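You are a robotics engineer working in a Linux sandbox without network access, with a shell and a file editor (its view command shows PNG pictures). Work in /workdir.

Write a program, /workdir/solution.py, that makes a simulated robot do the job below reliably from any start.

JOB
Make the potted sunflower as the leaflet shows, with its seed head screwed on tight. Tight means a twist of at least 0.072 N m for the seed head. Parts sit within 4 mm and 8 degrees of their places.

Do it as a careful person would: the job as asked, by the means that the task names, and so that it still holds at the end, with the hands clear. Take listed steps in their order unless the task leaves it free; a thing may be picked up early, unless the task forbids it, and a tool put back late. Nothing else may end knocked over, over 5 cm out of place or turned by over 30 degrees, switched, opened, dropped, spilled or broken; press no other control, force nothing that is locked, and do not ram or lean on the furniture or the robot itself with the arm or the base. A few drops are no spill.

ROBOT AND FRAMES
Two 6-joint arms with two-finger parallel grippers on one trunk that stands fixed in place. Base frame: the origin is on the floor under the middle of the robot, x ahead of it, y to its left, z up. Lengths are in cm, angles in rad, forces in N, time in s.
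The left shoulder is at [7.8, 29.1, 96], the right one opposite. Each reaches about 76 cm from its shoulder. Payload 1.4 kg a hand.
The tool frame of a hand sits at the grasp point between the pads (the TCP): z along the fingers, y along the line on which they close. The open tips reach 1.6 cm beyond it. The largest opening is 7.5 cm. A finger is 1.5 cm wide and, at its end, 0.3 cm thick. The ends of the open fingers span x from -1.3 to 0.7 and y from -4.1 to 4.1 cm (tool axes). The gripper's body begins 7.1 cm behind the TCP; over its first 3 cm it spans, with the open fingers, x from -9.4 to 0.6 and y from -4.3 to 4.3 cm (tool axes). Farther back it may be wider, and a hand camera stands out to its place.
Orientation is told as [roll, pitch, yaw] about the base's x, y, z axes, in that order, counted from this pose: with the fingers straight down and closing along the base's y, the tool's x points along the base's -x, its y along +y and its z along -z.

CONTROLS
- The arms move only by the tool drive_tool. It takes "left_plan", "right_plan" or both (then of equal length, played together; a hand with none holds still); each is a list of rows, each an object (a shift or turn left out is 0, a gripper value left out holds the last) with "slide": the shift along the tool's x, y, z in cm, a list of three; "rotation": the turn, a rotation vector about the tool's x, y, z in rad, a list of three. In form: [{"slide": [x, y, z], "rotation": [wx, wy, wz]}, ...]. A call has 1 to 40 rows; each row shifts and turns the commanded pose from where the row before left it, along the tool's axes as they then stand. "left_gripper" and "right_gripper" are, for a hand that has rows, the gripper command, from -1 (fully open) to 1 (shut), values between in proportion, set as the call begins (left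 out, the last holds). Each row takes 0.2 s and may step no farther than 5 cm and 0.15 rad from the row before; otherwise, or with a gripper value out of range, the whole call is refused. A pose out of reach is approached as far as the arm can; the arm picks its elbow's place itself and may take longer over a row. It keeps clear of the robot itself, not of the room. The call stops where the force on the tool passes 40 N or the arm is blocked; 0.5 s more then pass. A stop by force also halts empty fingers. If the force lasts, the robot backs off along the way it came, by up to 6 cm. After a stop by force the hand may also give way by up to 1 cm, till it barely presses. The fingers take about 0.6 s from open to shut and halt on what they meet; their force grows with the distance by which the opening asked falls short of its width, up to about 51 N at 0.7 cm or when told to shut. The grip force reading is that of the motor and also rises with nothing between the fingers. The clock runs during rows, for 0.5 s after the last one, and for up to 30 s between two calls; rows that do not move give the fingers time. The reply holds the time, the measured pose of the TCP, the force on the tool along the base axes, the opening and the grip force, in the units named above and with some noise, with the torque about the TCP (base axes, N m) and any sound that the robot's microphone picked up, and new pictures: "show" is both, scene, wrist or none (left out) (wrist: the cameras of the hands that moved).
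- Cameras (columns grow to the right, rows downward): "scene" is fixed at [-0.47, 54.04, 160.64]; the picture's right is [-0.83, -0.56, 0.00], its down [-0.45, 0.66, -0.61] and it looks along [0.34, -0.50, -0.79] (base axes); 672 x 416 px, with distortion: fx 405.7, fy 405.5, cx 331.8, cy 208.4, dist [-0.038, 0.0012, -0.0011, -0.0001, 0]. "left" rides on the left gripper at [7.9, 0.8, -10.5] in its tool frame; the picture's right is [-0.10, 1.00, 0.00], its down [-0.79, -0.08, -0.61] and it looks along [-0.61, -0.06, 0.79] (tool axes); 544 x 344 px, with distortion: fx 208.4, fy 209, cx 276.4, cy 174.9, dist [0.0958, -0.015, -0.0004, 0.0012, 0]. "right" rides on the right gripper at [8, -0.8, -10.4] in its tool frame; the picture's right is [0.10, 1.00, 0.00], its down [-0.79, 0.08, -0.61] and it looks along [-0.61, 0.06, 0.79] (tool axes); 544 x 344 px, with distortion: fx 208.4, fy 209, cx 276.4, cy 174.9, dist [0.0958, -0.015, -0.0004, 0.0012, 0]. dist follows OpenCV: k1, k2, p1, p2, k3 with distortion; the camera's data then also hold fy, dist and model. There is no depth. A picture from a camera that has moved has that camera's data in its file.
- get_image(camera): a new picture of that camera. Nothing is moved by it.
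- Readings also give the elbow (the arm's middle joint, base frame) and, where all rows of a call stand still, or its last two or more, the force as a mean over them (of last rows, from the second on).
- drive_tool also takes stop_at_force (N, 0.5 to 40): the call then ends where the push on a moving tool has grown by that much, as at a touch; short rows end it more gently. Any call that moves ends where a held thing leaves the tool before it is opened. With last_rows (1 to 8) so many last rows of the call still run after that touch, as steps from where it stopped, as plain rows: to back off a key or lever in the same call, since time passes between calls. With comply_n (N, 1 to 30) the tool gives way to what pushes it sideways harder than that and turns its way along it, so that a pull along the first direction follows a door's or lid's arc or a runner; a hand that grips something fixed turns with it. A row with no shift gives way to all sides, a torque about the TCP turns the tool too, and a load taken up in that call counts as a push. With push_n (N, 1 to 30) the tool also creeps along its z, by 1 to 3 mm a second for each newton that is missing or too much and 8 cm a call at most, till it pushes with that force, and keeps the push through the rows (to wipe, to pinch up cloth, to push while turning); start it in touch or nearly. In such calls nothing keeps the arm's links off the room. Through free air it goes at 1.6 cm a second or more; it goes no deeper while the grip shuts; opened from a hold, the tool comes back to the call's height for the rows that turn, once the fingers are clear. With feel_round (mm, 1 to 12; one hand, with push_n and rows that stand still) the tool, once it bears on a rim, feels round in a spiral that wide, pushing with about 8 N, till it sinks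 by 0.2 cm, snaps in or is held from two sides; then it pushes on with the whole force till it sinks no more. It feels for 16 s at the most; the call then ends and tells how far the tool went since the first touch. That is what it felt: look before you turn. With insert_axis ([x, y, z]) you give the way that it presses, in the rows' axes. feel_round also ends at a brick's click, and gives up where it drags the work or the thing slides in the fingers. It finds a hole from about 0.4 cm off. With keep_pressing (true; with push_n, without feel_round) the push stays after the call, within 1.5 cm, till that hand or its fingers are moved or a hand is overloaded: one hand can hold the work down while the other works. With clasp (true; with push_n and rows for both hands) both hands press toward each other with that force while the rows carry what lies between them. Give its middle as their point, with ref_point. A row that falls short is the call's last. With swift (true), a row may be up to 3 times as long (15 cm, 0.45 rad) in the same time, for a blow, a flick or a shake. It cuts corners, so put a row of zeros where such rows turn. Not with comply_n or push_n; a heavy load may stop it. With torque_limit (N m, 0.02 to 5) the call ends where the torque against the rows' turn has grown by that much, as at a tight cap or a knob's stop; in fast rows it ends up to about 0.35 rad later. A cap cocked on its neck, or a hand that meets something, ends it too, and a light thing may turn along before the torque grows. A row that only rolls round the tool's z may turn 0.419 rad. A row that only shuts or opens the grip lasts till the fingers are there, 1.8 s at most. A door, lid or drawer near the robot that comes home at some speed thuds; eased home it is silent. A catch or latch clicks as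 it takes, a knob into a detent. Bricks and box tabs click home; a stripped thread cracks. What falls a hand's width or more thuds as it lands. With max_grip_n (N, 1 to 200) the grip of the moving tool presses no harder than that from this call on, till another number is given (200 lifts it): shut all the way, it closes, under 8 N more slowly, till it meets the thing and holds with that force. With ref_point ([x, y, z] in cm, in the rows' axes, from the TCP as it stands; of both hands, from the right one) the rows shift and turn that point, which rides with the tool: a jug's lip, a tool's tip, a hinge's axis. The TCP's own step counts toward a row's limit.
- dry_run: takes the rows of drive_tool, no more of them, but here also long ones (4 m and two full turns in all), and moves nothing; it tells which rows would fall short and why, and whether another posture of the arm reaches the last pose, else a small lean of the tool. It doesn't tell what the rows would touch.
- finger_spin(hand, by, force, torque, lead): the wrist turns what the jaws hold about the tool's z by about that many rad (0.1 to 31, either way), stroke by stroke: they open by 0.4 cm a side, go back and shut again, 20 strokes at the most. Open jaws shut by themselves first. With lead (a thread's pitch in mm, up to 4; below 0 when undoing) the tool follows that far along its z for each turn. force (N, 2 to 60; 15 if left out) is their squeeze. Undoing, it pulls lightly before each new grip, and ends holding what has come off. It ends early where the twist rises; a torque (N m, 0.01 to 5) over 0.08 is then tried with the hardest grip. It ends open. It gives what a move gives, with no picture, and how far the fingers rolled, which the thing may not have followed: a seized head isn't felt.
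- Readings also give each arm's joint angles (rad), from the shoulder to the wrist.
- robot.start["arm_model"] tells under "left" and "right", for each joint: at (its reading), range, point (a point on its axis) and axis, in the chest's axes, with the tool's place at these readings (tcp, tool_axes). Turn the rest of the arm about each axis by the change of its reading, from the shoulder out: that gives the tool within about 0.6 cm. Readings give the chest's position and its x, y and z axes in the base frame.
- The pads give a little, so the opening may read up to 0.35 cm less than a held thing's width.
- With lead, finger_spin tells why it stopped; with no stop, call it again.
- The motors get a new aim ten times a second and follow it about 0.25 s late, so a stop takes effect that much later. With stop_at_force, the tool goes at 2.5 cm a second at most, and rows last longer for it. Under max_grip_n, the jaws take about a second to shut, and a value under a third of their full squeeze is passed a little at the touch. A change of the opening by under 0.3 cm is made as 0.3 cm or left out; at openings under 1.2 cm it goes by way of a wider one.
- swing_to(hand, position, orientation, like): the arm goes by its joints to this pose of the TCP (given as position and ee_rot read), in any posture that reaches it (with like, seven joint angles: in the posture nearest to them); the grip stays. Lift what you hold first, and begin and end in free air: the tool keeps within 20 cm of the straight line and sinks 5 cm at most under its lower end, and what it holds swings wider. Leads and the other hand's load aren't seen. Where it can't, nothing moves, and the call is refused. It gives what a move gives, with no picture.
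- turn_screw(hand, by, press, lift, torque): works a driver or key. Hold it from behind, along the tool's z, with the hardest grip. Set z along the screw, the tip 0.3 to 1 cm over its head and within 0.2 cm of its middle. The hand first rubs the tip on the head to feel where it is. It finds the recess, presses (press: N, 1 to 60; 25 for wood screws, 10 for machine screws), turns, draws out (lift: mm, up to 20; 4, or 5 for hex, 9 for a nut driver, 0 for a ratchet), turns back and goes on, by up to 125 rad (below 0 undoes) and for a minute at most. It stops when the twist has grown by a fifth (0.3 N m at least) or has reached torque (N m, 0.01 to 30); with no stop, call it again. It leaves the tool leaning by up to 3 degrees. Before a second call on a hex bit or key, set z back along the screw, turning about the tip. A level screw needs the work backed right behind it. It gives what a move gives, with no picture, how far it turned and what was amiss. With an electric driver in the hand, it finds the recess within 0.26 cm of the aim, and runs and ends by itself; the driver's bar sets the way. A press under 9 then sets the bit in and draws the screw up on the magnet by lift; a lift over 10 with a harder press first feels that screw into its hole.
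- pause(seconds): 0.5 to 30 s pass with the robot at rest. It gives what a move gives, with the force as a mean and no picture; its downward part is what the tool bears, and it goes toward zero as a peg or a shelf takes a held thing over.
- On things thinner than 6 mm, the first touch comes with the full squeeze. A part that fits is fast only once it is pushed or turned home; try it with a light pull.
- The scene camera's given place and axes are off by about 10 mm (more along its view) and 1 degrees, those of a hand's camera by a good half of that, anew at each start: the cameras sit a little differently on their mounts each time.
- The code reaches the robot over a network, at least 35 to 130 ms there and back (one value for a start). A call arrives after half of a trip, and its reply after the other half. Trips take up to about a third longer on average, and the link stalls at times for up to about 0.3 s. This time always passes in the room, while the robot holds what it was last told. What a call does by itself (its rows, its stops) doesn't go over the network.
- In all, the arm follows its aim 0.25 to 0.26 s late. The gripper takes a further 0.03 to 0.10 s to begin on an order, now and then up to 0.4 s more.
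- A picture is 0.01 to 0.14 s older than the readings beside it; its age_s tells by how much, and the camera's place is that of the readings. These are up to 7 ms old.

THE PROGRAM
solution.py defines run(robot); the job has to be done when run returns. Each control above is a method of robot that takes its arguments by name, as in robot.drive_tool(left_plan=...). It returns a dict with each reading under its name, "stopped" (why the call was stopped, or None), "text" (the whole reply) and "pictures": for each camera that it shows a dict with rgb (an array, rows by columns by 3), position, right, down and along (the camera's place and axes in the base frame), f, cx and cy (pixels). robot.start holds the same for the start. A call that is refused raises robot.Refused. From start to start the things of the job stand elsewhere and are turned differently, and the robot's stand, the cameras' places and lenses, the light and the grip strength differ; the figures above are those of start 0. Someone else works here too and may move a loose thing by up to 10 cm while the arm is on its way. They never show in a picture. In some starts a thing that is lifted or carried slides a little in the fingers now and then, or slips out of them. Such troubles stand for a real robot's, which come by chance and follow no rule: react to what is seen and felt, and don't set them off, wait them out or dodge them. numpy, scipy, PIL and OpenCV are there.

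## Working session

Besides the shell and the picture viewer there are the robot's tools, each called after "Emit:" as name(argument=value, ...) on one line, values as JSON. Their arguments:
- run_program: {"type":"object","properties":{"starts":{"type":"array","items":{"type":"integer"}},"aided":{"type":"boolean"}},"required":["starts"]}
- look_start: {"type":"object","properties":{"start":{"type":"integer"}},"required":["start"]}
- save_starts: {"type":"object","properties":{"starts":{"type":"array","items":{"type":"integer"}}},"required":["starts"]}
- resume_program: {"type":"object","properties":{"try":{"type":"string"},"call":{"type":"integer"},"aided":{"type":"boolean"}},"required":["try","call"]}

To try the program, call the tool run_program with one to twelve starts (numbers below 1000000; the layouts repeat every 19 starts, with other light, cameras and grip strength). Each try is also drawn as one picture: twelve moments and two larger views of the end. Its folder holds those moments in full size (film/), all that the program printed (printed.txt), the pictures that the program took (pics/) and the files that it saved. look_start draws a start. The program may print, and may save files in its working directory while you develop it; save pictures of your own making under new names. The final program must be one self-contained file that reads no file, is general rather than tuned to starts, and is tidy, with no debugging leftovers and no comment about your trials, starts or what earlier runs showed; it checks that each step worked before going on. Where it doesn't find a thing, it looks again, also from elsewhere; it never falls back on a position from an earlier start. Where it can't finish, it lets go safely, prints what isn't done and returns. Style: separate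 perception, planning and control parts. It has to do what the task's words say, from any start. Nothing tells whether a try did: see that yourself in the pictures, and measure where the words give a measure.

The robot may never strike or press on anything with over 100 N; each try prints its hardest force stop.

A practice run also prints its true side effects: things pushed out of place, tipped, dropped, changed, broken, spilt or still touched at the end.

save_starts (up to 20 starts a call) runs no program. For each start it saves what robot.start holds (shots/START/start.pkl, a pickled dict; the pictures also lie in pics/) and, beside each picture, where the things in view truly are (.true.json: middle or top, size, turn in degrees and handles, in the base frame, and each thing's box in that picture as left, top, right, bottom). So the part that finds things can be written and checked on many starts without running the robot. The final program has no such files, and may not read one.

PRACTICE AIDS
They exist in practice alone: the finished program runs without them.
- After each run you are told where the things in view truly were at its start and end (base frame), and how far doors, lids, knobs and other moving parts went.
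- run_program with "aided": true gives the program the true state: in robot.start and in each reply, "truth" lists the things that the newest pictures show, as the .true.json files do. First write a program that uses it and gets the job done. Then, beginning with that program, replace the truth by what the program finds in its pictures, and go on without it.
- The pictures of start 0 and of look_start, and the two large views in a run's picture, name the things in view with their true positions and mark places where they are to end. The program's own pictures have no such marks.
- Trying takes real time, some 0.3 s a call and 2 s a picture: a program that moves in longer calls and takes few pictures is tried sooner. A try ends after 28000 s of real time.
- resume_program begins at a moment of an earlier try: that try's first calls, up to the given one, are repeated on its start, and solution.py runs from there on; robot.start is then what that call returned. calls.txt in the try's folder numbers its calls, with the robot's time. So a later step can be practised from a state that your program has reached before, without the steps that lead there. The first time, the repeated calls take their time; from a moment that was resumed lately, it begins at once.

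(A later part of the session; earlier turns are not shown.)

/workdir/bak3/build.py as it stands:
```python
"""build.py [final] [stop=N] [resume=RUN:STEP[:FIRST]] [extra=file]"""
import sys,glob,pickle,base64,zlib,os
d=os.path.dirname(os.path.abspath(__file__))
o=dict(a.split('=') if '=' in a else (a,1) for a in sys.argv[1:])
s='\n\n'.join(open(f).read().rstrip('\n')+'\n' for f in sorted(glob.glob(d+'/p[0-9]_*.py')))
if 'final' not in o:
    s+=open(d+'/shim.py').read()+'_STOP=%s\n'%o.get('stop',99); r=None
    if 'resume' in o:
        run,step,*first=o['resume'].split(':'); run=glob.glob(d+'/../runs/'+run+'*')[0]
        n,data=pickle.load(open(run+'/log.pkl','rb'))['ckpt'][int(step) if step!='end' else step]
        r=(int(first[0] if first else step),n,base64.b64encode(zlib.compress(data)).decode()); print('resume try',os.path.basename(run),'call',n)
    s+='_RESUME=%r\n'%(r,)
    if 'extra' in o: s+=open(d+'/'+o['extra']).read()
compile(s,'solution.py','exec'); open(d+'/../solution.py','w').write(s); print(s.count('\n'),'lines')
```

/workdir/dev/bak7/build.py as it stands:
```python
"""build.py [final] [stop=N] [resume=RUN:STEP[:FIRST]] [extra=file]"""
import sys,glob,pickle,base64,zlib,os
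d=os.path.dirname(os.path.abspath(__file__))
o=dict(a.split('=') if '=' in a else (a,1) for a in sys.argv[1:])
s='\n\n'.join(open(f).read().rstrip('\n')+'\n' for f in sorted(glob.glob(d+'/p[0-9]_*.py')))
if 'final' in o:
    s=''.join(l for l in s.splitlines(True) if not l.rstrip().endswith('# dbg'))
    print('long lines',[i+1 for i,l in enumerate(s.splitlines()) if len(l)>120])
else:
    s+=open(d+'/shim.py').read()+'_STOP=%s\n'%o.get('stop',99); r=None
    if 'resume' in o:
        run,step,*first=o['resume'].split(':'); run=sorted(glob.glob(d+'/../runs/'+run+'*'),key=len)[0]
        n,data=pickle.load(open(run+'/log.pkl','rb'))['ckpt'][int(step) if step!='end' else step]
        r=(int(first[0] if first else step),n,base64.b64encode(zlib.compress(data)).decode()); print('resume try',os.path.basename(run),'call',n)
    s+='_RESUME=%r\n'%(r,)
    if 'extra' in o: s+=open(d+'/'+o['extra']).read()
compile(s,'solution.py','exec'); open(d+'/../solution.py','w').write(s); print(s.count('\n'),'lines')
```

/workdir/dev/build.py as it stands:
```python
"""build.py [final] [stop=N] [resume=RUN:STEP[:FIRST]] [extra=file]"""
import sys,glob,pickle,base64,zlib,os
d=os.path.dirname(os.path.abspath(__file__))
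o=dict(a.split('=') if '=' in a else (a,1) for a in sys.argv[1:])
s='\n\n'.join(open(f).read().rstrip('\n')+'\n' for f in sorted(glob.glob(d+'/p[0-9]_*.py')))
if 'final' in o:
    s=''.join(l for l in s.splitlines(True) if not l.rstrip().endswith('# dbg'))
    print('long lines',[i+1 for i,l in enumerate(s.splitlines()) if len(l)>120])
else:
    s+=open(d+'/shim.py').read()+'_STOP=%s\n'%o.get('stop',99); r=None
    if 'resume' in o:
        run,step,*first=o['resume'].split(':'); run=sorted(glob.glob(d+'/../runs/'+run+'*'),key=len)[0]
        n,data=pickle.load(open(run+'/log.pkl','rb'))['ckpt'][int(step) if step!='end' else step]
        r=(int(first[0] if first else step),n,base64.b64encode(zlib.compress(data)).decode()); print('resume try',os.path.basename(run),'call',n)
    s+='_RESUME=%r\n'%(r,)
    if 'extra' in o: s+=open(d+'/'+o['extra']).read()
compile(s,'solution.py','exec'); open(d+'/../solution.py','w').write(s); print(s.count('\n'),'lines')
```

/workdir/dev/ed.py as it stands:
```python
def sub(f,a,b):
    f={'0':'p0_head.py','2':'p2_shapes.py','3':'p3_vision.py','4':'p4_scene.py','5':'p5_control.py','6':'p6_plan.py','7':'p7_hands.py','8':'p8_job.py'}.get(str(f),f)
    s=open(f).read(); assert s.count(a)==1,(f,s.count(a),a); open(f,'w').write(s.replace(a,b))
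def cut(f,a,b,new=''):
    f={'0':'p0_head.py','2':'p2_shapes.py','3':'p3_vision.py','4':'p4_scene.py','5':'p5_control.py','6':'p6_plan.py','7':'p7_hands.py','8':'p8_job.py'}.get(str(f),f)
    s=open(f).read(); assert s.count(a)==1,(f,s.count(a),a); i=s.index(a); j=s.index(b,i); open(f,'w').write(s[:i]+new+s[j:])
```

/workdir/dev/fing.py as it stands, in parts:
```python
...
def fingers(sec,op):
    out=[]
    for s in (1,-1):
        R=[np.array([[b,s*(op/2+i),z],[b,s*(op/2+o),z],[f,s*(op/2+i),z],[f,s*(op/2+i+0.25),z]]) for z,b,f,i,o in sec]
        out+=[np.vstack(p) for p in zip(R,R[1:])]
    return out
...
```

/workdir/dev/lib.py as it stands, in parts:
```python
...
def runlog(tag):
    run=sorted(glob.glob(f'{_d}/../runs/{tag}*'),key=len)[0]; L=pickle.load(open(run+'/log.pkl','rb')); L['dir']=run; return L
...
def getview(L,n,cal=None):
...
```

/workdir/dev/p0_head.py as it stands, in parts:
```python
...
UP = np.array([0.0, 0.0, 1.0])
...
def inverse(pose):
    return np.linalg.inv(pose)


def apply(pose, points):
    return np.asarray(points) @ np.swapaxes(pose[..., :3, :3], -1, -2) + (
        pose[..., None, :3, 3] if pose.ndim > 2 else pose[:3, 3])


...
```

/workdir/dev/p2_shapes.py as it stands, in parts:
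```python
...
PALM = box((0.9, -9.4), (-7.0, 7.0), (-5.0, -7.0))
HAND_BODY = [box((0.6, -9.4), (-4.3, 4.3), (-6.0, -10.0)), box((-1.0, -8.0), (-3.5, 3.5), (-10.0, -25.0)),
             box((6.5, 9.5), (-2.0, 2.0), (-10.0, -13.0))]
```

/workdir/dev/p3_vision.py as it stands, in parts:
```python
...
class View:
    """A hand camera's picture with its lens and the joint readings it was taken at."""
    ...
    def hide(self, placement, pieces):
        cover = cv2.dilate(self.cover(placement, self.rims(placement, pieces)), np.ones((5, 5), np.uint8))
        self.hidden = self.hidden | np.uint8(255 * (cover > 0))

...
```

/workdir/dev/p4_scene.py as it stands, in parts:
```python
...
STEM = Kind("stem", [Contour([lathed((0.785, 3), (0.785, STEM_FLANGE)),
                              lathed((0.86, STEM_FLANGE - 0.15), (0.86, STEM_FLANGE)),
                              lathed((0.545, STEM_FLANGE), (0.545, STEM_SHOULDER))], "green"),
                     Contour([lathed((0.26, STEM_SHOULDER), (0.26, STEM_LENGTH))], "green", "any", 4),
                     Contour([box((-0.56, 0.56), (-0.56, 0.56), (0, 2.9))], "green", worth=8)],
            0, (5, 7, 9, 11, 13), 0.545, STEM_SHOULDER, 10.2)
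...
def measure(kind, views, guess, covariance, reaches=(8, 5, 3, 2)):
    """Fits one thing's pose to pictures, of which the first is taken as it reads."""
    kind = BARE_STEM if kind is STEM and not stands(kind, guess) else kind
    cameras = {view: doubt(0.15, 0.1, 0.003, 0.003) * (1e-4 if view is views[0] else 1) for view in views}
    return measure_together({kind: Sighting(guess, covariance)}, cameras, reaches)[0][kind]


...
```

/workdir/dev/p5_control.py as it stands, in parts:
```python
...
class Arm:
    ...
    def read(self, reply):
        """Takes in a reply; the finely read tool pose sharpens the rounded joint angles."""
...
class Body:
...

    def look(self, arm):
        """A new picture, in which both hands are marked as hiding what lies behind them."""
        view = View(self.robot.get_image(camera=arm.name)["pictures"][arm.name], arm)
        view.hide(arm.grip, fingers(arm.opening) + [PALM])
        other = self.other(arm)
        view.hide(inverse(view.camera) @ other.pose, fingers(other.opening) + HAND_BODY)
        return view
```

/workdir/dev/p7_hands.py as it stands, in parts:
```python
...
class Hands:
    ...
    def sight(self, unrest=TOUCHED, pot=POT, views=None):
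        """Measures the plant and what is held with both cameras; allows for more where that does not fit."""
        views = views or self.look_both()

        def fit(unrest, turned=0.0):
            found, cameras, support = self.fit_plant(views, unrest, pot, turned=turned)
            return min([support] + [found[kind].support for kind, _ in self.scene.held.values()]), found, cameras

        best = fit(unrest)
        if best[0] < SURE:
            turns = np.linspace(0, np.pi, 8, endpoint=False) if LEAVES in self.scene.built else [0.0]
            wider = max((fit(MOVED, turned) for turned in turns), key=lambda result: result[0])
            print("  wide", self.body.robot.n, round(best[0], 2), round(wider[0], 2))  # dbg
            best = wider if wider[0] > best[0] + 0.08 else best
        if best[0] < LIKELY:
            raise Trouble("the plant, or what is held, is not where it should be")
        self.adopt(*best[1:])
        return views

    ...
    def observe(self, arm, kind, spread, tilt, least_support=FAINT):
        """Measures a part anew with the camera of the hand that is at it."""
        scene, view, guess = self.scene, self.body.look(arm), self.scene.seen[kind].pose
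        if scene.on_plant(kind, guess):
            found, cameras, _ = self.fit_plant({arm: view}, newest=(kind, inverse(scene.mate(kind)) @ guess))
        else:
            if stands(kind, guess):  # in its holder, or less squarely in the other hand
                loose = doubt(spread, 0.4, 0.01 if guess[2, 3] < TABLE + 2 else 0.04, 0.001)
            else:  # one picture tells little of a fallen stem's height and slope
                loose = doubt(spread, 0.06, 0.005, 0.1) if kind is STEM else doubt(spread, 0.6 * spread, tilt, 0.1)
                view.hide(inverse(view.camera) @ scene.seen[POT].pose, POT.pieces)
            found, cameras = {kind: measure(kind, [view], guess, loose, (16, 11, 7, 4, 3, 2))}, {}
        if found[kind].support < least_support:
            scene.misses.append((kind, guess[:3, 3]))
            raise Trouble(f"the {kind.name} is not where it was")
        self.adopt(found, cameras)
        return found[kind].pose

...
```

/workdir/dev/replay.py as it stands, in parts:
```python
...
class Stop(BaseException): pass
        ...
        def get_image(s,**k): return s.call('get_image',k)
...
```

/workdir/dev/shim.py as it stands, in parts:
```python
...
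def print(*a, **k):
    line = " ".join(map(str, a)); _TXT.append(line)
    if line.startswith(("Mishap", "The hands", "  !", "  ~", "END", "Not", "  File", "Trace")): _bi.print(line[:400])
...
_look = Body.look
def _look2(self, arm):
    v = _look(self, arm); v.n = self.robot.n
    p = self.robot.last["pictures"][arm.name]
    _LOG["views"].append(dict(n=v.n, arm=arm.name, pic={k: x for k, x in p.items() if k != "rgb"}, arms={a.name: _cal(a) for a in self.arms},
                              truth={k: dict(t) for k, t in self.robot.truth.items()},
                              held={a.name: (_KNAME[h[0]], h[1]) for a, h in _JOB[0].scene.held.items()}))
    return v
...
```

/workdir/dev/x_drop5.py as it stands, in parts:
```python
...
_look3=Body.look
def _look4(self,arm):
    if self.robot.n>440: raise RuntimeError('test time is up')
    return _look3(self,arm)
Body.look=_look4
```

Emit:
run_program(starts=[308,323,324,325,326,328,329,330], aided=true)

```text
start 308: the program ran to its end; ended at 390 s after 233 calls; force stops 0; side effects: none; picture: runs/051_start308/film.png
truly, at the start (base frame, cm): plaster-filled flower pot middle [38.2, 4.3, 79.4], turned -103.0 degrees; sunflower stem middle [40.5, -28.5, 85.6], turned -88.0 degrees; leaf pair middle [22.4, -10.5, 76.1], turned 99.0 degrees; calyx middle [40.0, 18.4, 76.4], turned -16.0 degrees; large petal ring middle [37.0, 42.7, 76.6], turned 92.0 degrees; small petal ring middle [36.3, -19.3, 76.6], turned 11.0 degrees; seed head middle [23.9, 36.0, 76.5], turned 95.0 degrees; stem board middle [35.7, -19.6, 76.7], turned -88.0 degrees; tan rubber band middle [60.1, -45.1, 75.1]; white stamen bunch middle [64.9, -42.7, 75.7], turned -90.0 degrees; green pipe cleaner middle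 [72.6, -33.2, 75.3]; green stem wire middle [63.9, -48.1, 75.1], turned -90.0 degrees; small lilac petal middle [69.5, -36.2, 76.3], turned -90.0 degrees; petal board middle [34.6, 31.0, 75.7], turned -89.0 degrees; large lilac petal middle [71.2, -45.7, 76.6], turned -91.0 degrees; lilac offcut middle [75.8, -31.5, 75.5], turned -90.0 degrees
truly, at the end (base frame, cm): plaster-filled flower pot middle [45.6, 3.2, 79.4], turned -95.0 degrees; sunflower stem middle [45.6, 3.1, 90.4], turned -95.0 degrees; leaf pair middle [22.4, -10.5, 76.1], turned 99.0 degrees; calyx middle [40.0, 18.4, 76.4], turned -16.0 degrees; large petal ring middle [37.0, 42.7, 76.6], turned 92.0 degrees; small petal ring middle [36.3, -20.1, 76.6], turned 24.0 degrees; seed head middle [23.9, 36.0, 76.5], turned 95.0 degrees; petal board middle [34.6, 31.0, 75.7], turned -89.0 degrees; stem board middle [35.7, -19.6, 76.7], turned -88.0 degrees; green floral tape roll middle [51.0, 44.5, 75.6], turned -90.0 degrees; spare glue stick middle [47.5, 57.0, 75.3], turned -86.0 degrees; tan rubber band middle [60.1, -45.1, 75.1]; pliers middle [54.8, 54.8, 75.8], turned -80.0 degrees
Mishap: the pot is not where it should be.
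  ! TEST DROP stem 58 3 [ 40.42 -26.67  81.21]
Mishap: a part slipped out of the right hand.
END ['step 1 done: call 233 clock [389.9] cpu 16'] []

start 323: the program ran to its end; ended at 277 s after 132 calls; force stops 0; side effects: none; picture: runs/051_start323/film.png
truly, at the start (base frame, cm): plaster-filled flower pot middle [53.8, 5.6, 79.4], turned 78.0 degrees; sunflower stem middle [49.2, -27.7, 85.6], turned -81.0 degrees; leaf pair middle [41.5, -31.4, 76.9], turned -75.0 degrees; calyx middle [46.3, 27.9, 76.4], turned -73.0 degrees; large petal ring middle [33.9, 37.6, 76.6], turned 8.0 degrees; small petal ring middle [42.6, -14.9, 76.6], turned 26.0 degrees; seed head middle [33.6, 19.8, 76.7], turned 76.0 degrees; petal board middle [40.9, 30.8, 75.7], turned -92.0 degrees; stem board middle [43.3, -19.5, 76.7], turned -81.0 degrees; glue gun plug middle [30.8, -50.0, 60.0], turned -90.0 degrees
truly, at the end (base frame, cm): plaster-filled flower pot middle [39.6, 1.6, 79.4], turned 79.0 degrees; sunflower stem middle [39.6, 1.6, 90.4], turned 81.0 degrees; leaf pair middle [41.5, -31.4, 76.9], turned -75.0 degrees; calyx middle [46.3, 27.9, 76.4], turned -73.0 degrees; large petal ring middle [33.9, 37.6, 76.6], turned 8.0 degrees; small petal ring middle [42.5, -14.9, 76.6], turned 21.0 degrees; seed head middle [33.6, 19.8, 76.7], turned 76.0 degrees; petal board middle [40.9, 30.8, 75.7], turned -92.0 degrees; stem board middle [43.3, -19.5, 76.7], turned -81.0 degrees
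  ! TEST DROP stem 50 4 [ 48.49 -24.48  80.86]
Mishap: a part slipped out of the right hand.
END ['step 1 done: call 132 clock [276.7] cpu 8'] []

start 324: the program ran to its end; ended at 559 s after 288 calls; force stops 0; side effects: none; picture: runs/051_start324/film.png
truly, at the start (base frame, cm): plaster-filled flower pot middle [55.5, 7.5, 79.4], turned 14.0 degrees; sunflower stem middle [54.0, -25.0, 85.6], turned -87.0 degrees; leaf pair middle [39.2, -27.3, 76.7], turned -59.0 degrees; calyx middle [37.2, 34.0, 76.2], turned 30.0 degrees; large petal ring middle [50.3, 32.1, 76.7], turned 103.0 degrees; small petal ring middle [53.9, -18.3, 76.6], turned 0.0 degrees; seed head middle [37.2, 18.7, 76.6], turned -43.0 degrees; petal board middle [47.3, 30.4, 75.7], turned -90.0 degrees; glue gun plug middle [35.8, -50.0, 60.0], turned -90.0 degrees; stem board middle [49.1, -16.3, 76.7], turned -87.0 degrees
truly, at the end (base frame, cm): plaster-filled flower pot middle [42.9, 4.4, 79.4], turned 13.0 degrees; sunflower stem middle [43.0, 4.4, 90.4], turned 13.0 degrees; leaf pair middle [39.2, -27.3, 76.7], turned -59.0 degrees; calyx middle [37.2, 34.0, 76.2], turned 30.0 degrees; large petal ring middle [50.3, 32.1, 76.7], turned 103.0 degrees; small petal ring middle [53.7, -18.9, 76.6], turned 35.0 degrees; seed head middle [37.2, 18.7, 76.6], turned -43.0 degrees; petal board middle [47.3, 30.4, 75.7], turned -90.0 degrees; stem board middle [49.0, -16.3, 76.7], turned -87.0 degrees
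Mishap: the plant, or what is held, is not where it should be.
  ! TEST DROP stem 66 4 [ 52.21 -21.07  80.71]
Mishap: a part slipped out of the right hand.
Mishap: neither hand can take the stem to its seat.
Mishap: neither hand can take the stem to its seat.
Mishap: neither hand can take the stem to its seat.
END ['step 1 done: call 288 clock [558.6] cpu 23'] []

start 325: the program ran to its end; ended at 939 s after 399 calls; force stops 0; side effects: none; picture: runs/051_start325/film.png
truly, at the start (base frame, cm): plaster-filled flower pot middle [42.7, -10.3, 79.4], turned -105.0 degrees; sunflower stem middle [37.7, -43.9, 85.6], turned -102.0 degrees; leaf pair middle [27.6, -27.8, 76.9], turned 61.0 degrees; calyx middle [37.1, 10.6, 76.4], turned -87.0 degrees; large petal ring middle [34.5, 30.5, 76.6], turned -123.0 degrees; small petal ring middle [42.2, -36.3, 76.6], turned 1.0 degrees; seed head middle [27.9, 3.7, 76.4], turned -139.0 degrees; petal board middle [32.2, 18.9, 75.7], turned -87.0 degrees; stem board middle [35.1, -34.2, 76.7], turned -102.0 degrees; sunflower leaflet middle [63.3, -9.9, 87.0], turned -86.0 degrees; green floral tape roll middle [51.0, 29.5, 75.6], turned -90.0 degrees
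truly, at the end (base frame, cm): plaster-filled flower pot middle [34.7, -6.2, 79.4], turned -105.0 degrees; sunflower stem middle [41.1, -25.6, 76.6], turned 117.0 degrees; leaf pair middle [27.6, -27.8, 76.9], turned 61.0 degrees; calyx middle [37.1, 10.6, 76.4], turned -87.0 degrees; small petal ring middle [42.5, -36.2, 76.6], turned 10.0 degrees; seed head middle [27.9, 3.7, 76.4], turned -139.0 degrees; stem board middle [35.1, -34.2, 76.7], turned -102.0 degrees; petal board middle [32.2, 18.9, 75.7], turned -87.0 degrees; spare glue stick middle [47.5, 42.0, 75.3], turned -86.0 degrees; green floral tape roll middle [51.0, 29.5, 75.6], turned -90.0 degrees; pliers middle [54.8, 39.8, 75.8], turned -80.0 degrees
  ! TEST DROP stem 50 3 [ 37.39 -41.65  81.02]
Mishap: a part slipped out of the right hand.
Mishap: the stem is not where it was.
Mishap: the stem is not where it was.
Mishap: the stem is not where it was.
Mishap: the stem is not where it was.
  ! 230 stopped in row 8 (left hand): the held thing left the tool; the commanded pose is now the measured one []
Mishap: a part slipped out of the left hand.
Mishap: the stem is not where it was.
Mishap: the stem is not where it was.
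Mishap: the fingers did not close on the stem.
Mishap: the fingers could not be brought round the stem.
END <run_path>.Trouble: it kept going wrong with the stem ['olution.py", line 2267, in run', 'ion.py", line 2160, in persist']
END ['step 0 done: call 22 clock [26.8] cpu 9'] []

start 326: the program ran to its end; ended at 541 s after 429 calls; force stops 0; side effects: none; picture: runs/051_start326/film.png
truly, at the start (base frame, cm): plaster-filled flower pot middle [50.0, -3.7, 79.4], turned 121.0 degrees; sunflower stem middle [48.1, -41.5, 85.6], turned -100.0 degrees; leaf pair middle [38.6, -22.7, 76.9], turned -123.0 degrees; calyx middle [48.7, 16.0, 76.4], turned -82.0 degrees; large petal ring middle [35.3, 31.3, 76.6], turned -159.0 degrees; small petal ring middle [52.9, -28.2, 76.6], turned 168.0 degrees; seed head middle [35.2, 17.4, 76.7], turned 108.0 degrees; petal board middle [43.1, 23.8, 75.7], turned -82.0 degrees; stem board middle [45.3, -31.8, 76.7], turned -100.0 degrees; glue gun plug middle [30.8, -60.0, 60.0], turned -90.0 degrees; green floral tape roll middle [61.0, 34.5, 75.6], turned -90.0 degrees
truly, at the end (base frame, cm): plaster-filled flower pot middle [40.9, -0.8, 79.4], turned 122.0 degrees; sunflower stem middle [40.9, -0.8, 90.4], turned -151.0 degrees; leaf pair middle [38.6, -22.7, 76.9], turned -123.0 degrees; calyx middle [48.7, 16.0, 76.4], turned -82.0 degrees; large petal ring middle [35.3, 31.3, 76.6], turned -159.0 degrees; small petal ring middle [52.7, -28.7, 76.6], turned 159.0 degrees; seed head middle [35.2, 17.4, 76.7], turned 108.0 degrees; petal board middle [43.1, 23.8, 75.7], turned -82.0 degrees; stem board middle [45.3, -31.8, 76.7], turned -100.0 degrees; spare glue stick middle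 [57.5, 47.0, 75.3], turned -86.0 degrees; green floral tape roll middle [61.0, 34.5, 75.6], turned -90.0 degrees
  ! TEST DROP stem 50 2 [ 48.24 -39.83  80.66]
Mishap: a part slipped out of the right hand.
  ! 190 None ['left hand out of reach, approached as far as the arm can: row 1 (row 1: the arm would meet the other arm; short by 1.0 cm and 0.017 rad)']
  ! 193 None ['left hand out of reach, approached as far as the arm can: row 1 (row 1: the arm would meet the other arm; short by 1.7 cm and 0.052 rad)']
  ! 199 None ['left hand out of reach, approached as far as the arm can: row 1 (row 1: the arm would meet the other arm; short by 1.7 cm and 0.052 rad)']
  ! 208 None ['left hand out of reach, approached as far as the arm can: row 1 (row 1: the arm would meet the other arm; short by 0.5 cm and 0.017 rad)']
Mishap: the stem could not be lined up.
END ['step 1 done: call 429 clock [540.5] cpu 21'] []

start 328: the program ran to its end; ended at 333 s after 217 calls; force stops 0; side effects: none; picture: runs/051_start328/film.png
truly, at the start (base frame, cm): plaster-filled flower pot middle [43.0, -4.0, 79.4], turned 20.0 degrees; sunflower stem middle [38.0, -39.6, 85.6], turned -83.0 degrees; leaf pair middle [30.0, -30.2, 76.9], turned 178.0 degrees; calyx middle [24.4, 19.4, 76.4], turned -32.0 degrees; large petal ring middle [37.3, 28.3, 76.7], turned 175.0 degrees; small petal ring middle [23.1, -21.0, 76.6], turned 107.0 degrees; seed head middle [26.1, 5.7, 76.4], turned -126.0 degrees; petal board middle [33.3, 20.5, 75.7], turned -90.0 degrees; stem board middle [32.4, -31.2, 76.7], turned -83.0 degrees; green floral tape roll middle [51.0, 34.5, 75.6], turned -90.0 degrees; sunflower leaflet middle [63.6, -4.9, 87.0], turned -86.0 degrees
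truly, at the end (base frame, cm): plaster-filled flower pot middle [39.4, -2.0, 79.4], turned 20.0 degrees; sunflower stem middle [39.4, -2.0, 90.4], turned -68.0 degrees; leaf pair middle [30.0, -30.2, 76.9], turned 178.0 degrees; calyx middle [24.4, 19.4, 76.4], turned -32.0 degrees; large petal ring middle [37.3, 28.3, 76.7], turned 175.0 degrees; small petal ring middle [23.1, -21.0, 76.6], turned 107.0 degrees; seed head middle [26.1, 5.7, 76.4], turned -126.0 degrees; stem board middle [32.4, -31.2, 76.7], turned -83.0 degrees; petal board middle [33.3, 20.5, 75.7], turned -90.0 degrees; spare glue stick middle [47.5, 47.0, 75.3], turned -86.0 degrees; pliers middle [54.8, 44.8, 75.8], turned -80.0 degrees
  ! TEST DROP stem 50 4 [ 38.1  -37.05  80.91]
Mishap: a part slipped out of the right hand.
END ['step 1 done: call 217 clock [332.5] cpu 12'] []

start 329: the program ran to its end; ended at 481 s after 383 calls; force stops 0; side effects: none; picture: runs/051_start329/film.png
truly, at the start (base frame, cm): plaster-filled flower pot middle [47.5, 1.5, 79.4], turned -90.0 degrees; sunflower stem middle [49.2, -29.8, 85.6], turned -81.0 degrees; leaf pair middle [38.4, -34.3, 76.9], turned 58.0 degrees; calyx middle [41.9, 17.8, 76.4], turned 16.0 degrees; large petal ring middle [36.8, 39.6, 76.7], turned 144.0 degrees; small petal ring middle [43.1, -10.6, 76.6], turned 174.0 degrees; seed head middle [32.4, 2.9, 75.9], turned -114.0 degrees; petal board middle [39.7, 30.9, 75.7], turned -90.0 degrees; stem board middle [43.3, -21.6, 76.7], turned -81.0 degrees; glue gun plug middle [25.8, -55.0, 60.0], turned -90.0 degrees; green floral tape roll middle [56.0, 39.5, 75.6], turned -90.0 degrees
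truly, at the end (base frame, cm): plaster-filled flower pot middle [47.5, 1.5, 79.4], turned -90.0 degrees; sunflower stem middle [47.5, 1.5, 90.4], turned 92.0 degrees; leaf pair middle [38.4, -34.3, 76.9], turned 58.0 degrees; calyx middle [41.9, 17.8, 76.4], turned 16.0 degrees; large petal ring middle [36.8, 39.6, 76.7], turned 144.0 degrees; small petal ring middle [43.1, -10.6, 76.6], turned 174.0 degrees; seed head middle [32.4, 2.9, 75.9], turned -114.0 degrees; petal board middle [39.7, 30.9, 75.7], turned -90.0 degrees; stem board middle [43.3, -21.6, 76.7], turned -81.0 degrees; green floral tape roll middle [56.0, 39.5, 75.6], turned -90.0 degrees; spare glue stick middle [52.5, 52.0, 75.3], turned -86.0 degrees
  ! TEST DROP stem 41 4 [ 48.23 -26.22  80.77]
Mishap: a part slipped out of the right hand.
END ['step 1 done: call 383 clock [481.3] cpu 21'] []

start 330: the program ran to its end; ended at 439 s after 284 calls; force stops 0; side effects: none; picture: runs/051_start330/film.png
truly, at the start (base frame, cm): plaster-filled flower pot middle [61.1, 2.6, 79.4], turned -83.0 degrees; sunflower stem middle [50.9, -36.4, 85.6], turned -99.0 degrees; leaf pair middle [38.7, -37.1, 76.9], turned -126.0 degrees; calyx middle [56.9, 14.0, 76.4], turned 93.0 degrees; large petal ring middle [47.6, 38.4, 76.6], turned 96.0 degrees; small petal ring middle [45.7, -14.0, 76.6], turned -109.0 degrees; seed head middle [38.9, 11.3, 76.6], turned -100.0 degrees; petal board middle [48.3, 25.5, 75.7], turned -90.0 degrees; stem board middle [47.9, -26.8, 76.7], turned -99.0 degrees
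truly, at the end (base frame, cm): plaster-filled flower pot middle [43.0, -0.1, 79.4], turned -84.0 degrees; sunflower stem middle [43.0, -0.1, 90.4], turned 7.0 degrees; leaf pair middle [38.1, -37.8, 76.9], turned -120.0 degrees; calyx middle [56.9, 14.0, 76.4], turned 93.0 degrees; large petal ring middle [47.6, 38.4, 76.6], turned 96.0 degrees; small petal ring middle [45.7, -14.0, 76.6], turned -109.0 degrees; seed head middle [38.9, 11.3, 76.6], turned -100.0 degrees; stem board middle [47.9, -26.8, 76.7], turned -99.0 degrees; petal board middle [48.3, 25.5, 75.7], turned -90.0 degrees
  ! TEST DROP stem 50 3 [ 50.08 -33.67  80.57]
Mishap: a part slipped out of the right hand.
END ['step 1 done: call 284 clock [439.4] cpu 16'] []
```

```bash
cd /workdir/dev; mkdir -p bak12; cp p*.py bak12/; grep -v "^search pot\|^fingers" ../runs/051_start325/out.txt | sed -n '/TEST DROP/,$p' | awk '!/^search/ || $NF>0.65' | cut -c1-100 | head -50; python3 - <<'E'
exec(open('/workdir/dev/lib.py').read())
L=runlog('051_start325'); V={v['n']:v for v in L['views']}
for f in L['fits']:
    if len(f['views'])==1 and 55<f['at']<135 and 'BARE_STEM' in f['found']: t=V[f['views'][0]]['truth']['sunflower stem']; print(f['at'],f['per'],t['centre'],t['yaw'],t.get('tilt'))
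E
```

```text
  ! TEST DROP stem 50 3 [ 37.39 -41.65  81.02]
Mishap: a part slipped out of the right hand.
search fallen stem [ 30.6 -37.6  76.7] 1.62 0.98
take stem right 5.1 1.4
line side 77 [0.13 0.2  4.23]
line side 79 [-0.04  0.06  1.51]
  pick 2 [ 0.01  0.07 -0.06] [0.2 0.6 0.5]
  corner [-0.31  0.01  3.21] 1.58
Mishap: the stem is not where it was.
Mishap: the stem is not where it was.
Mishap: the stem is not where it was.
take stem right 6.1 1.4
line 160 [2.7  0.41] 4.59 [-0.01  0.    0.04]
line 162 [0.14 0.19] 1.52 [-0.    0.01  0.  ]
line 164 [0.17 0.2 ] 0.94 [-0.   -0.02  0.  ]
line 166 [-0.07  0.17] 0.9 [-0.01 -0.01  0.01]
line 169 [-0.05 -0.02] 0.9 [-0.02 -0.01  0.01]
  pick 5 [ 0.   -0.11  0.01] [-1.  -1.   0.4]
  corner [-0.19  0.01  3.51] 1.58
Mishap: the stem is not where it was.
  pick 1 [-0.33  0.4   0.53] [-2.3  1.7 -0.3]
  corner [ 0.64 -0.04 11.04] 0.69
line 212 [0.54 1.09] 1.93 [ 0.03 -0.02  0.  ]
line 215 [0.01 0.32] 1.81 [0.01 0.   0.  ]
line 219 [0.06 0.23] 0.78 [-0.   -0.02  0.01]
line 223 [ 0.08 -0.07] 0.76 [-0.01 -0.02 -0.  ]
dip 2.500000000000001 [0.15 0.38 2.13] [-1.6  1.8  0.4]
  ! 230 stopped in row 8 (left hand): the held thing left the tool; the commanded pose is now the me
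Mishap: a part slipped out of the left hand.
search fallen stem [39.2 -8.8 76.6] 1.48 0.73
take stem right 0.8 1.4
Mishap: the stem is not where it was.
search fallen stem [37.  -9.3 76.5] 1.46 0.68
search fallen stem [37.  -9.4 76.6] 1.17 0.71
aside stem right -inf -0.13205153859787594 [ 33.98 -21.56  76.6 ] [ 0.57 -0.73  0.37]
line side 279 [0.77 1.04 3.94]
line side 281 [ 0.65 -0.14  1.09]
line side 283 [ 0.1  -0.64  1.46]
  pick 3 [ 0.43 -0.38 -0.1 ] [1.1 0.5 0.3]
  corner [ 0.43 -0.17 11.52] 1.55
take stem right 5.4 1.4
Mishap: the stem is not where it was.
search fallen stem [ 37.9 -20.1  76.3] 1.54 0.95
take stem right 5.2 1.4
line side 320 [-0.92 -0.08  3.85]
line side 322 [-0.26 -0.03  1.36]
  pick 2 [-0.16 -0.07 -0.15] [-0.8  0.   0.9]
  corner [-0.35  0.01  3.45] 1.58
  pick 2 [-0.05 -0.03  0.06] [ 2.2 -0.7  1.3]
Mishap: the fingers did not close on the stem.
77 {'BARE_STEM': [(118, 122)]} [38.1, -30.5, 76.6] -49.0 93
79 {'BARE_STEM': [(113, 127)]} [38.1, -30.5, 76.6] -49.0 93
81 {'BARE_STEM': [(108, 127)]} [38.1, -30.5, 76.6] -49.0 93
83 {'BARE_STEM': [(53, 69)]} [38.1, -30.5, 76.6] -50.0 93
```

```bash
cd /workdir/dev; python3 - <<'E'
exec(open('/workdir/dev/lib.py').read())
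L=runlog('051_start325'); V={v['n']:v for v in L['views']}
for f in L['fits']:
    if len(f['views'])==1 and 83<f['at']<370 and 'STEM' in f['found']: t=V[f['views'][0]]['truth']['sunflower stem']; P=f['things']['STEM'][0]; Q=f['found']['STEM'][0]; print(f['at'],f['per'],'guess',apply(P,9.8*UP).round(1),'found',apply(Q,9.8*UP).round(1),Q[:2,2].round(2),'true',t['centre'],t.get('tilt'))
E
```

```text
88 {'STEM': [(1, 11)]} guess [33.8 -6.6 95.2] found [33.8 -6.7 95.3] [0.01 0.01] true [34.3, -6.3, 95.7] 1
109 {'STEM': [(1, 9)]} guess [34.  -6.5 95.6] found [34.2 -6.7 95.6] [0.03 0.02] true [34.5, -6.2, 96.0] 1
130 {'STEM': [(3, 13)]} guess [34.  -6.6 95.3] found [34.2 -6.6 95. ] [0.03 0.02] true [34.5, -6.3, 95.8] 2
178 {'STEM': [(7, 21)]} guess [33.9 -6.4 95.4] found [34.2 -5.7 94.8] [0.03 0.03] true [34.7, -6.0, 96.0] 3
199 {'STEM': [(15, 25)]} guess [33.8 -6.6 95.6] found [34.3 -4.7 95.2] [0.04 0.03] true [34.6, -6.1, 96.2] 3
201 {'STEM': [(25, 42)]} guess [34.3 -4.7 95.2] found [34.5 -5.1 94.6] [0.08 0.02] true [34.6, -6.1, 96.2] 3
203 {'STEM': [(25, 39)]} guess [34.5 -5.1 94.6] found [34.1 -5.5 94.3] [0.03 0.02] true [34.6, -6.1, 96.2] 3
332 {'STEM': [(13, 23)]} guess [33.8 -6.3 95.8] found [33.9 -4.7 95.3] [-0.01  0.03] true [34.5, -6.0, 96.3] 1
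334 {'STEM': [(24, 35)]} guess [33.9 -4.7 95.3] found [33.8 -4.2 94.7] [-0.03  0.05] true [34.6, -6.0, 96.3] 1
336 {'STEM': [(25, 39)]} guess [33.8 -4.2 94.7] found [33.7 -4.2 94.7] [-0.05  0.06] true [34.6, -6.0, 96.3] 1
358 {'STEM': [(10, 21)]} guess [33.8 -6.6 95.6] found [34.  -5.4 95. ] [0.02 0.01] true [34.6, -6.3, 96.1] 2
360 {'STEM': [(22, 35)]} guess [34.  -5.4 95. ] found [33.9 -4.8 94.3] [-0.    0.03] true [34.6, -6.3, 96.1] 2
362 {'STEM': [(28, 39)]} guess [33.9 -4.8 94.3] found [33.7 -5.9 93.5] [-0.    0.02] true [34.6, -6.3, 96.1] 2
364 {'STEM': [(35, 42)]} guess [33.7 -5.9 93.5] found [33.7 -6.4 93. ] [0.01 0.03] true [34.7, -6.3, 96.1] 3
366 {'STEM': [(39, 50)]} guess [33.7 -6.4 93. ] found [33.8 -7.1 92.3] [0.05 0.01] true [34.9, -6.5, 95.9] 4
368 {'STEM': [(45, 50)]} guess [33.8 -7.1 92.3] found [34.1 -7.5 91.5] [0.08 0.  ] true [35.3, -7.1, 95.3] 6
```

```bash
cd /workdir/dev; cat > /tmp/e57.py <<'E'
import sys; sys.path.insert(0,'/workdir/dev')
from ed import *
cut(5,'''    def look(self, arm):''','''        return view''','''    def look(self, arm, close_up=False):
        """A new picture, in which the hands are marked as hiding things; in a close-up only the camera's own."""
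        view, other = View(self.robot.get_image(camera=arm.name)["pictures"][arm.name], arm), self.other(arm)
        view.hide(arm.grip, fingers(arm.opening) + [PALM])
        if not close_up:
            view.hide(inverse(view.camera) @ other.pose, fingers(other.opening) + HAND_BODY)
''')
sub(7,'scene, view, guess = self.scene, self.body.look(arm), self.scene.seen[kind].pose','scene, view, guess = self.scene, self.body.look(arm, close_up=True), self.scene.seen[kind].pose')
sub('shim.py','''def _look2(self, arm):
    v = _look(self, arm); v.n''','''def _look2(self, arm, **k):
    v = _look(self, arm, **k); v.n''')
sub('x_drop5.py','''def _look4(self,arm):''','''def _look4(self,arm,**k):''')
sub('x_drop5.py','''_look3(self,arm)''','''_look3(self,arm,**k)''')
E
python3 /tmp/e57.py; python3 - <<'E'
exec(open('/workdir/dev/lib.py').read())
for tag in ('051_start325','051_start326','051_start308','051_start330'):
  L=runlog(tag); V={v['n']:v for v in L['views']}; print(tag); c=0
  for f in L['fits']:
    if len(f['views'])==1 and 'STEM' in f['found'] and f['things']['STEM'][0][2,3]>80 and c<6:
        c+=1; v=getview(L,f['views'][0]); v.hidden[:]=0; v.hide(v.arm.grip,fingers(v.opening)+[PALM])
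        s=measure(STEM,[v],f['things']['STEM'][0],f['things']['STEM'][1],(16,11,7,4,3,2)); t=V[f['views'][0]]['truth']['sunflower stem']
        print(f['at'],f['per']['STEM'],'old',apply(f['found']['STEM'][0],9.8*UP).round(1),'new',round(s.support,2),len(s.outlines[0]),apply(s.pose,9.8*UP).round(1),'true',t['centre'])
E
```

```text
051_start325
88 [(1, 11)] old [33.8 -6.7 95.3] new 0.92 124 [33.8 -6.2 95.7] true [34.3, -6.3, 95.7]
109 [(1, 9)] old [34.2 -6.7 95.6] new 0.82 125 [34.  -6.1 96. ] true [34.5, -6.2, 96.0]
130 [(3, 13)] old [34.2 -6.6 95. ] new 0.91 122 [34.  -6.2 95.7] true [34.5, -6.3, 95.8]
178 [(7, 21)] old [34.2 -5.7 94.8] new 0.86 124 [34.2 -6.  96. ] true [34.7, -6.0, 96.0]
199 [(15, 25)] old [34.3 -4.7 95.2] new 0.84 126 [34.  -6.2 96.1] true [34.6, -6.1, 96.2]
201 [(25, 42)] old [34.5 -5.1 94.6] new 0.65 154 [34.1 -5.8 94.9] true [34.6, -6.1, 96.2]
051_start326
96 [(82, 105)] old [41.2 -0.2 95.2] new 0.72 124 [41.2 -0.2 95.2] true [41.5, -0.5, 95.1]
98 [(115, 126)] old [41.3 -0.1 95.2] new 0.8 147 [41.3 -0.1 95.2] true [41.5, -0.4, 95.1]
100 [(114, 153)] old [40.9  0.2 95.2] new 0.68 175 [40.9  0.3 95.2] true [41.5, -0.4, 95.1]
102 [(64, 89)] old [41.   0.2 95.2] new 0.61 115 [41.   0.2 95.2] true [41.4, -0.5, 95.1]
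051_start308
120 [(81, 88)] old [45.8  3.6 95.9] new 0.75 117 [46.   3.3 95.7] true [46.0, 3.6, 96.0]
122 [(91, 107)] old [45.8  3.7 96. ] new 0.77 144 [45.8  3.7 96. ] true [46.0, 3.6, 96.0]
124 [(112, 123)] old [45.7  3.8 95.9] new 0.82 161 [45.7  3.8 95.9] true [46.0, 3.6, 96.0]
126 [(52, 66)] old [45.7  3.8 95.9] new 0.7 105 [45.7  3.8 96. ] true [46.1, 3.7, 96.0]
051_start330
112 [(87, 93)] old [42.4  0.6 96.3] new 0.84 110 [42.5  0.6 96.3] true [42.9, 0.1, 96.3]
114 [(112, 119)] old [42.4  0.8 96.4] new 0.85 139 [42.4  0.7 96.4] true [42.9, 0.2, 96.4]
116 [(123, 139)] old [42.2  1.  96.4] new 0.82 160 [42.2  1.  96.4] true [42.9, 0.2, 96.4]
118 [(67, 85)] old [42.3  0.9 96.4] new 0.69 107 [42.3  0.9 96.4] true [42.9, 0.2, 96.4]
```

```bash
cd /workdir/dev; python3 build.py final; wc -l ../solution.py; python3 -m py_compile ../solution.py && echo ok; grep -n "dbg\|start 0\|trial\|runs/\|imwrite\|\.save(\|open(" ../solution.py | head -20
```

```text
long lines []
2171 lines
2171 ../solution.py
ok
```

```bash
cd /workdir/dev; diff -r bak12 . 2>/dev/null | grep -v "^Only in" | head -60
```

```text
diff -r bak12/p5_control.py ./p5_control.py
270,272c270,272
<     def look(self, arm):
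<         """A new picture, in which both hands are marked as hiding what lies behind them."""
<         view = View(self.robot.get_image(camera=arm.name)["pictures"][arm.name], arm)
---
>     def look(self, arm, close_up=False):
>         """A new picture, in which the hands are marked as hiding things; in a close-up only the camera's own."""
>         view, other = View(self.robot.get_image(camera=arm.name)["pictures"][arm.name], arm), self.other(arm)
274,275c274,275
<         other = self.other(arm)
<         view.hide(inverse(view.camera) @ other.pose, fingers(other.opening) + HAND_BODY)
---
>         if not close_up:
>             view.hide(inverse(view.camera) @ other.pose, fingers(other.opening) + HAND_BODY)
diff -r bak12/p7_hands.py ./p7_hands.py
102c102
<         scene, view, guess = self.scene, self.body.look(arm), self.scene.seen[kind].pose
---
>         scene, view, guess = self.scene, self.body.look(arm, close_up=True), self.scene.seen[kind].pose
```

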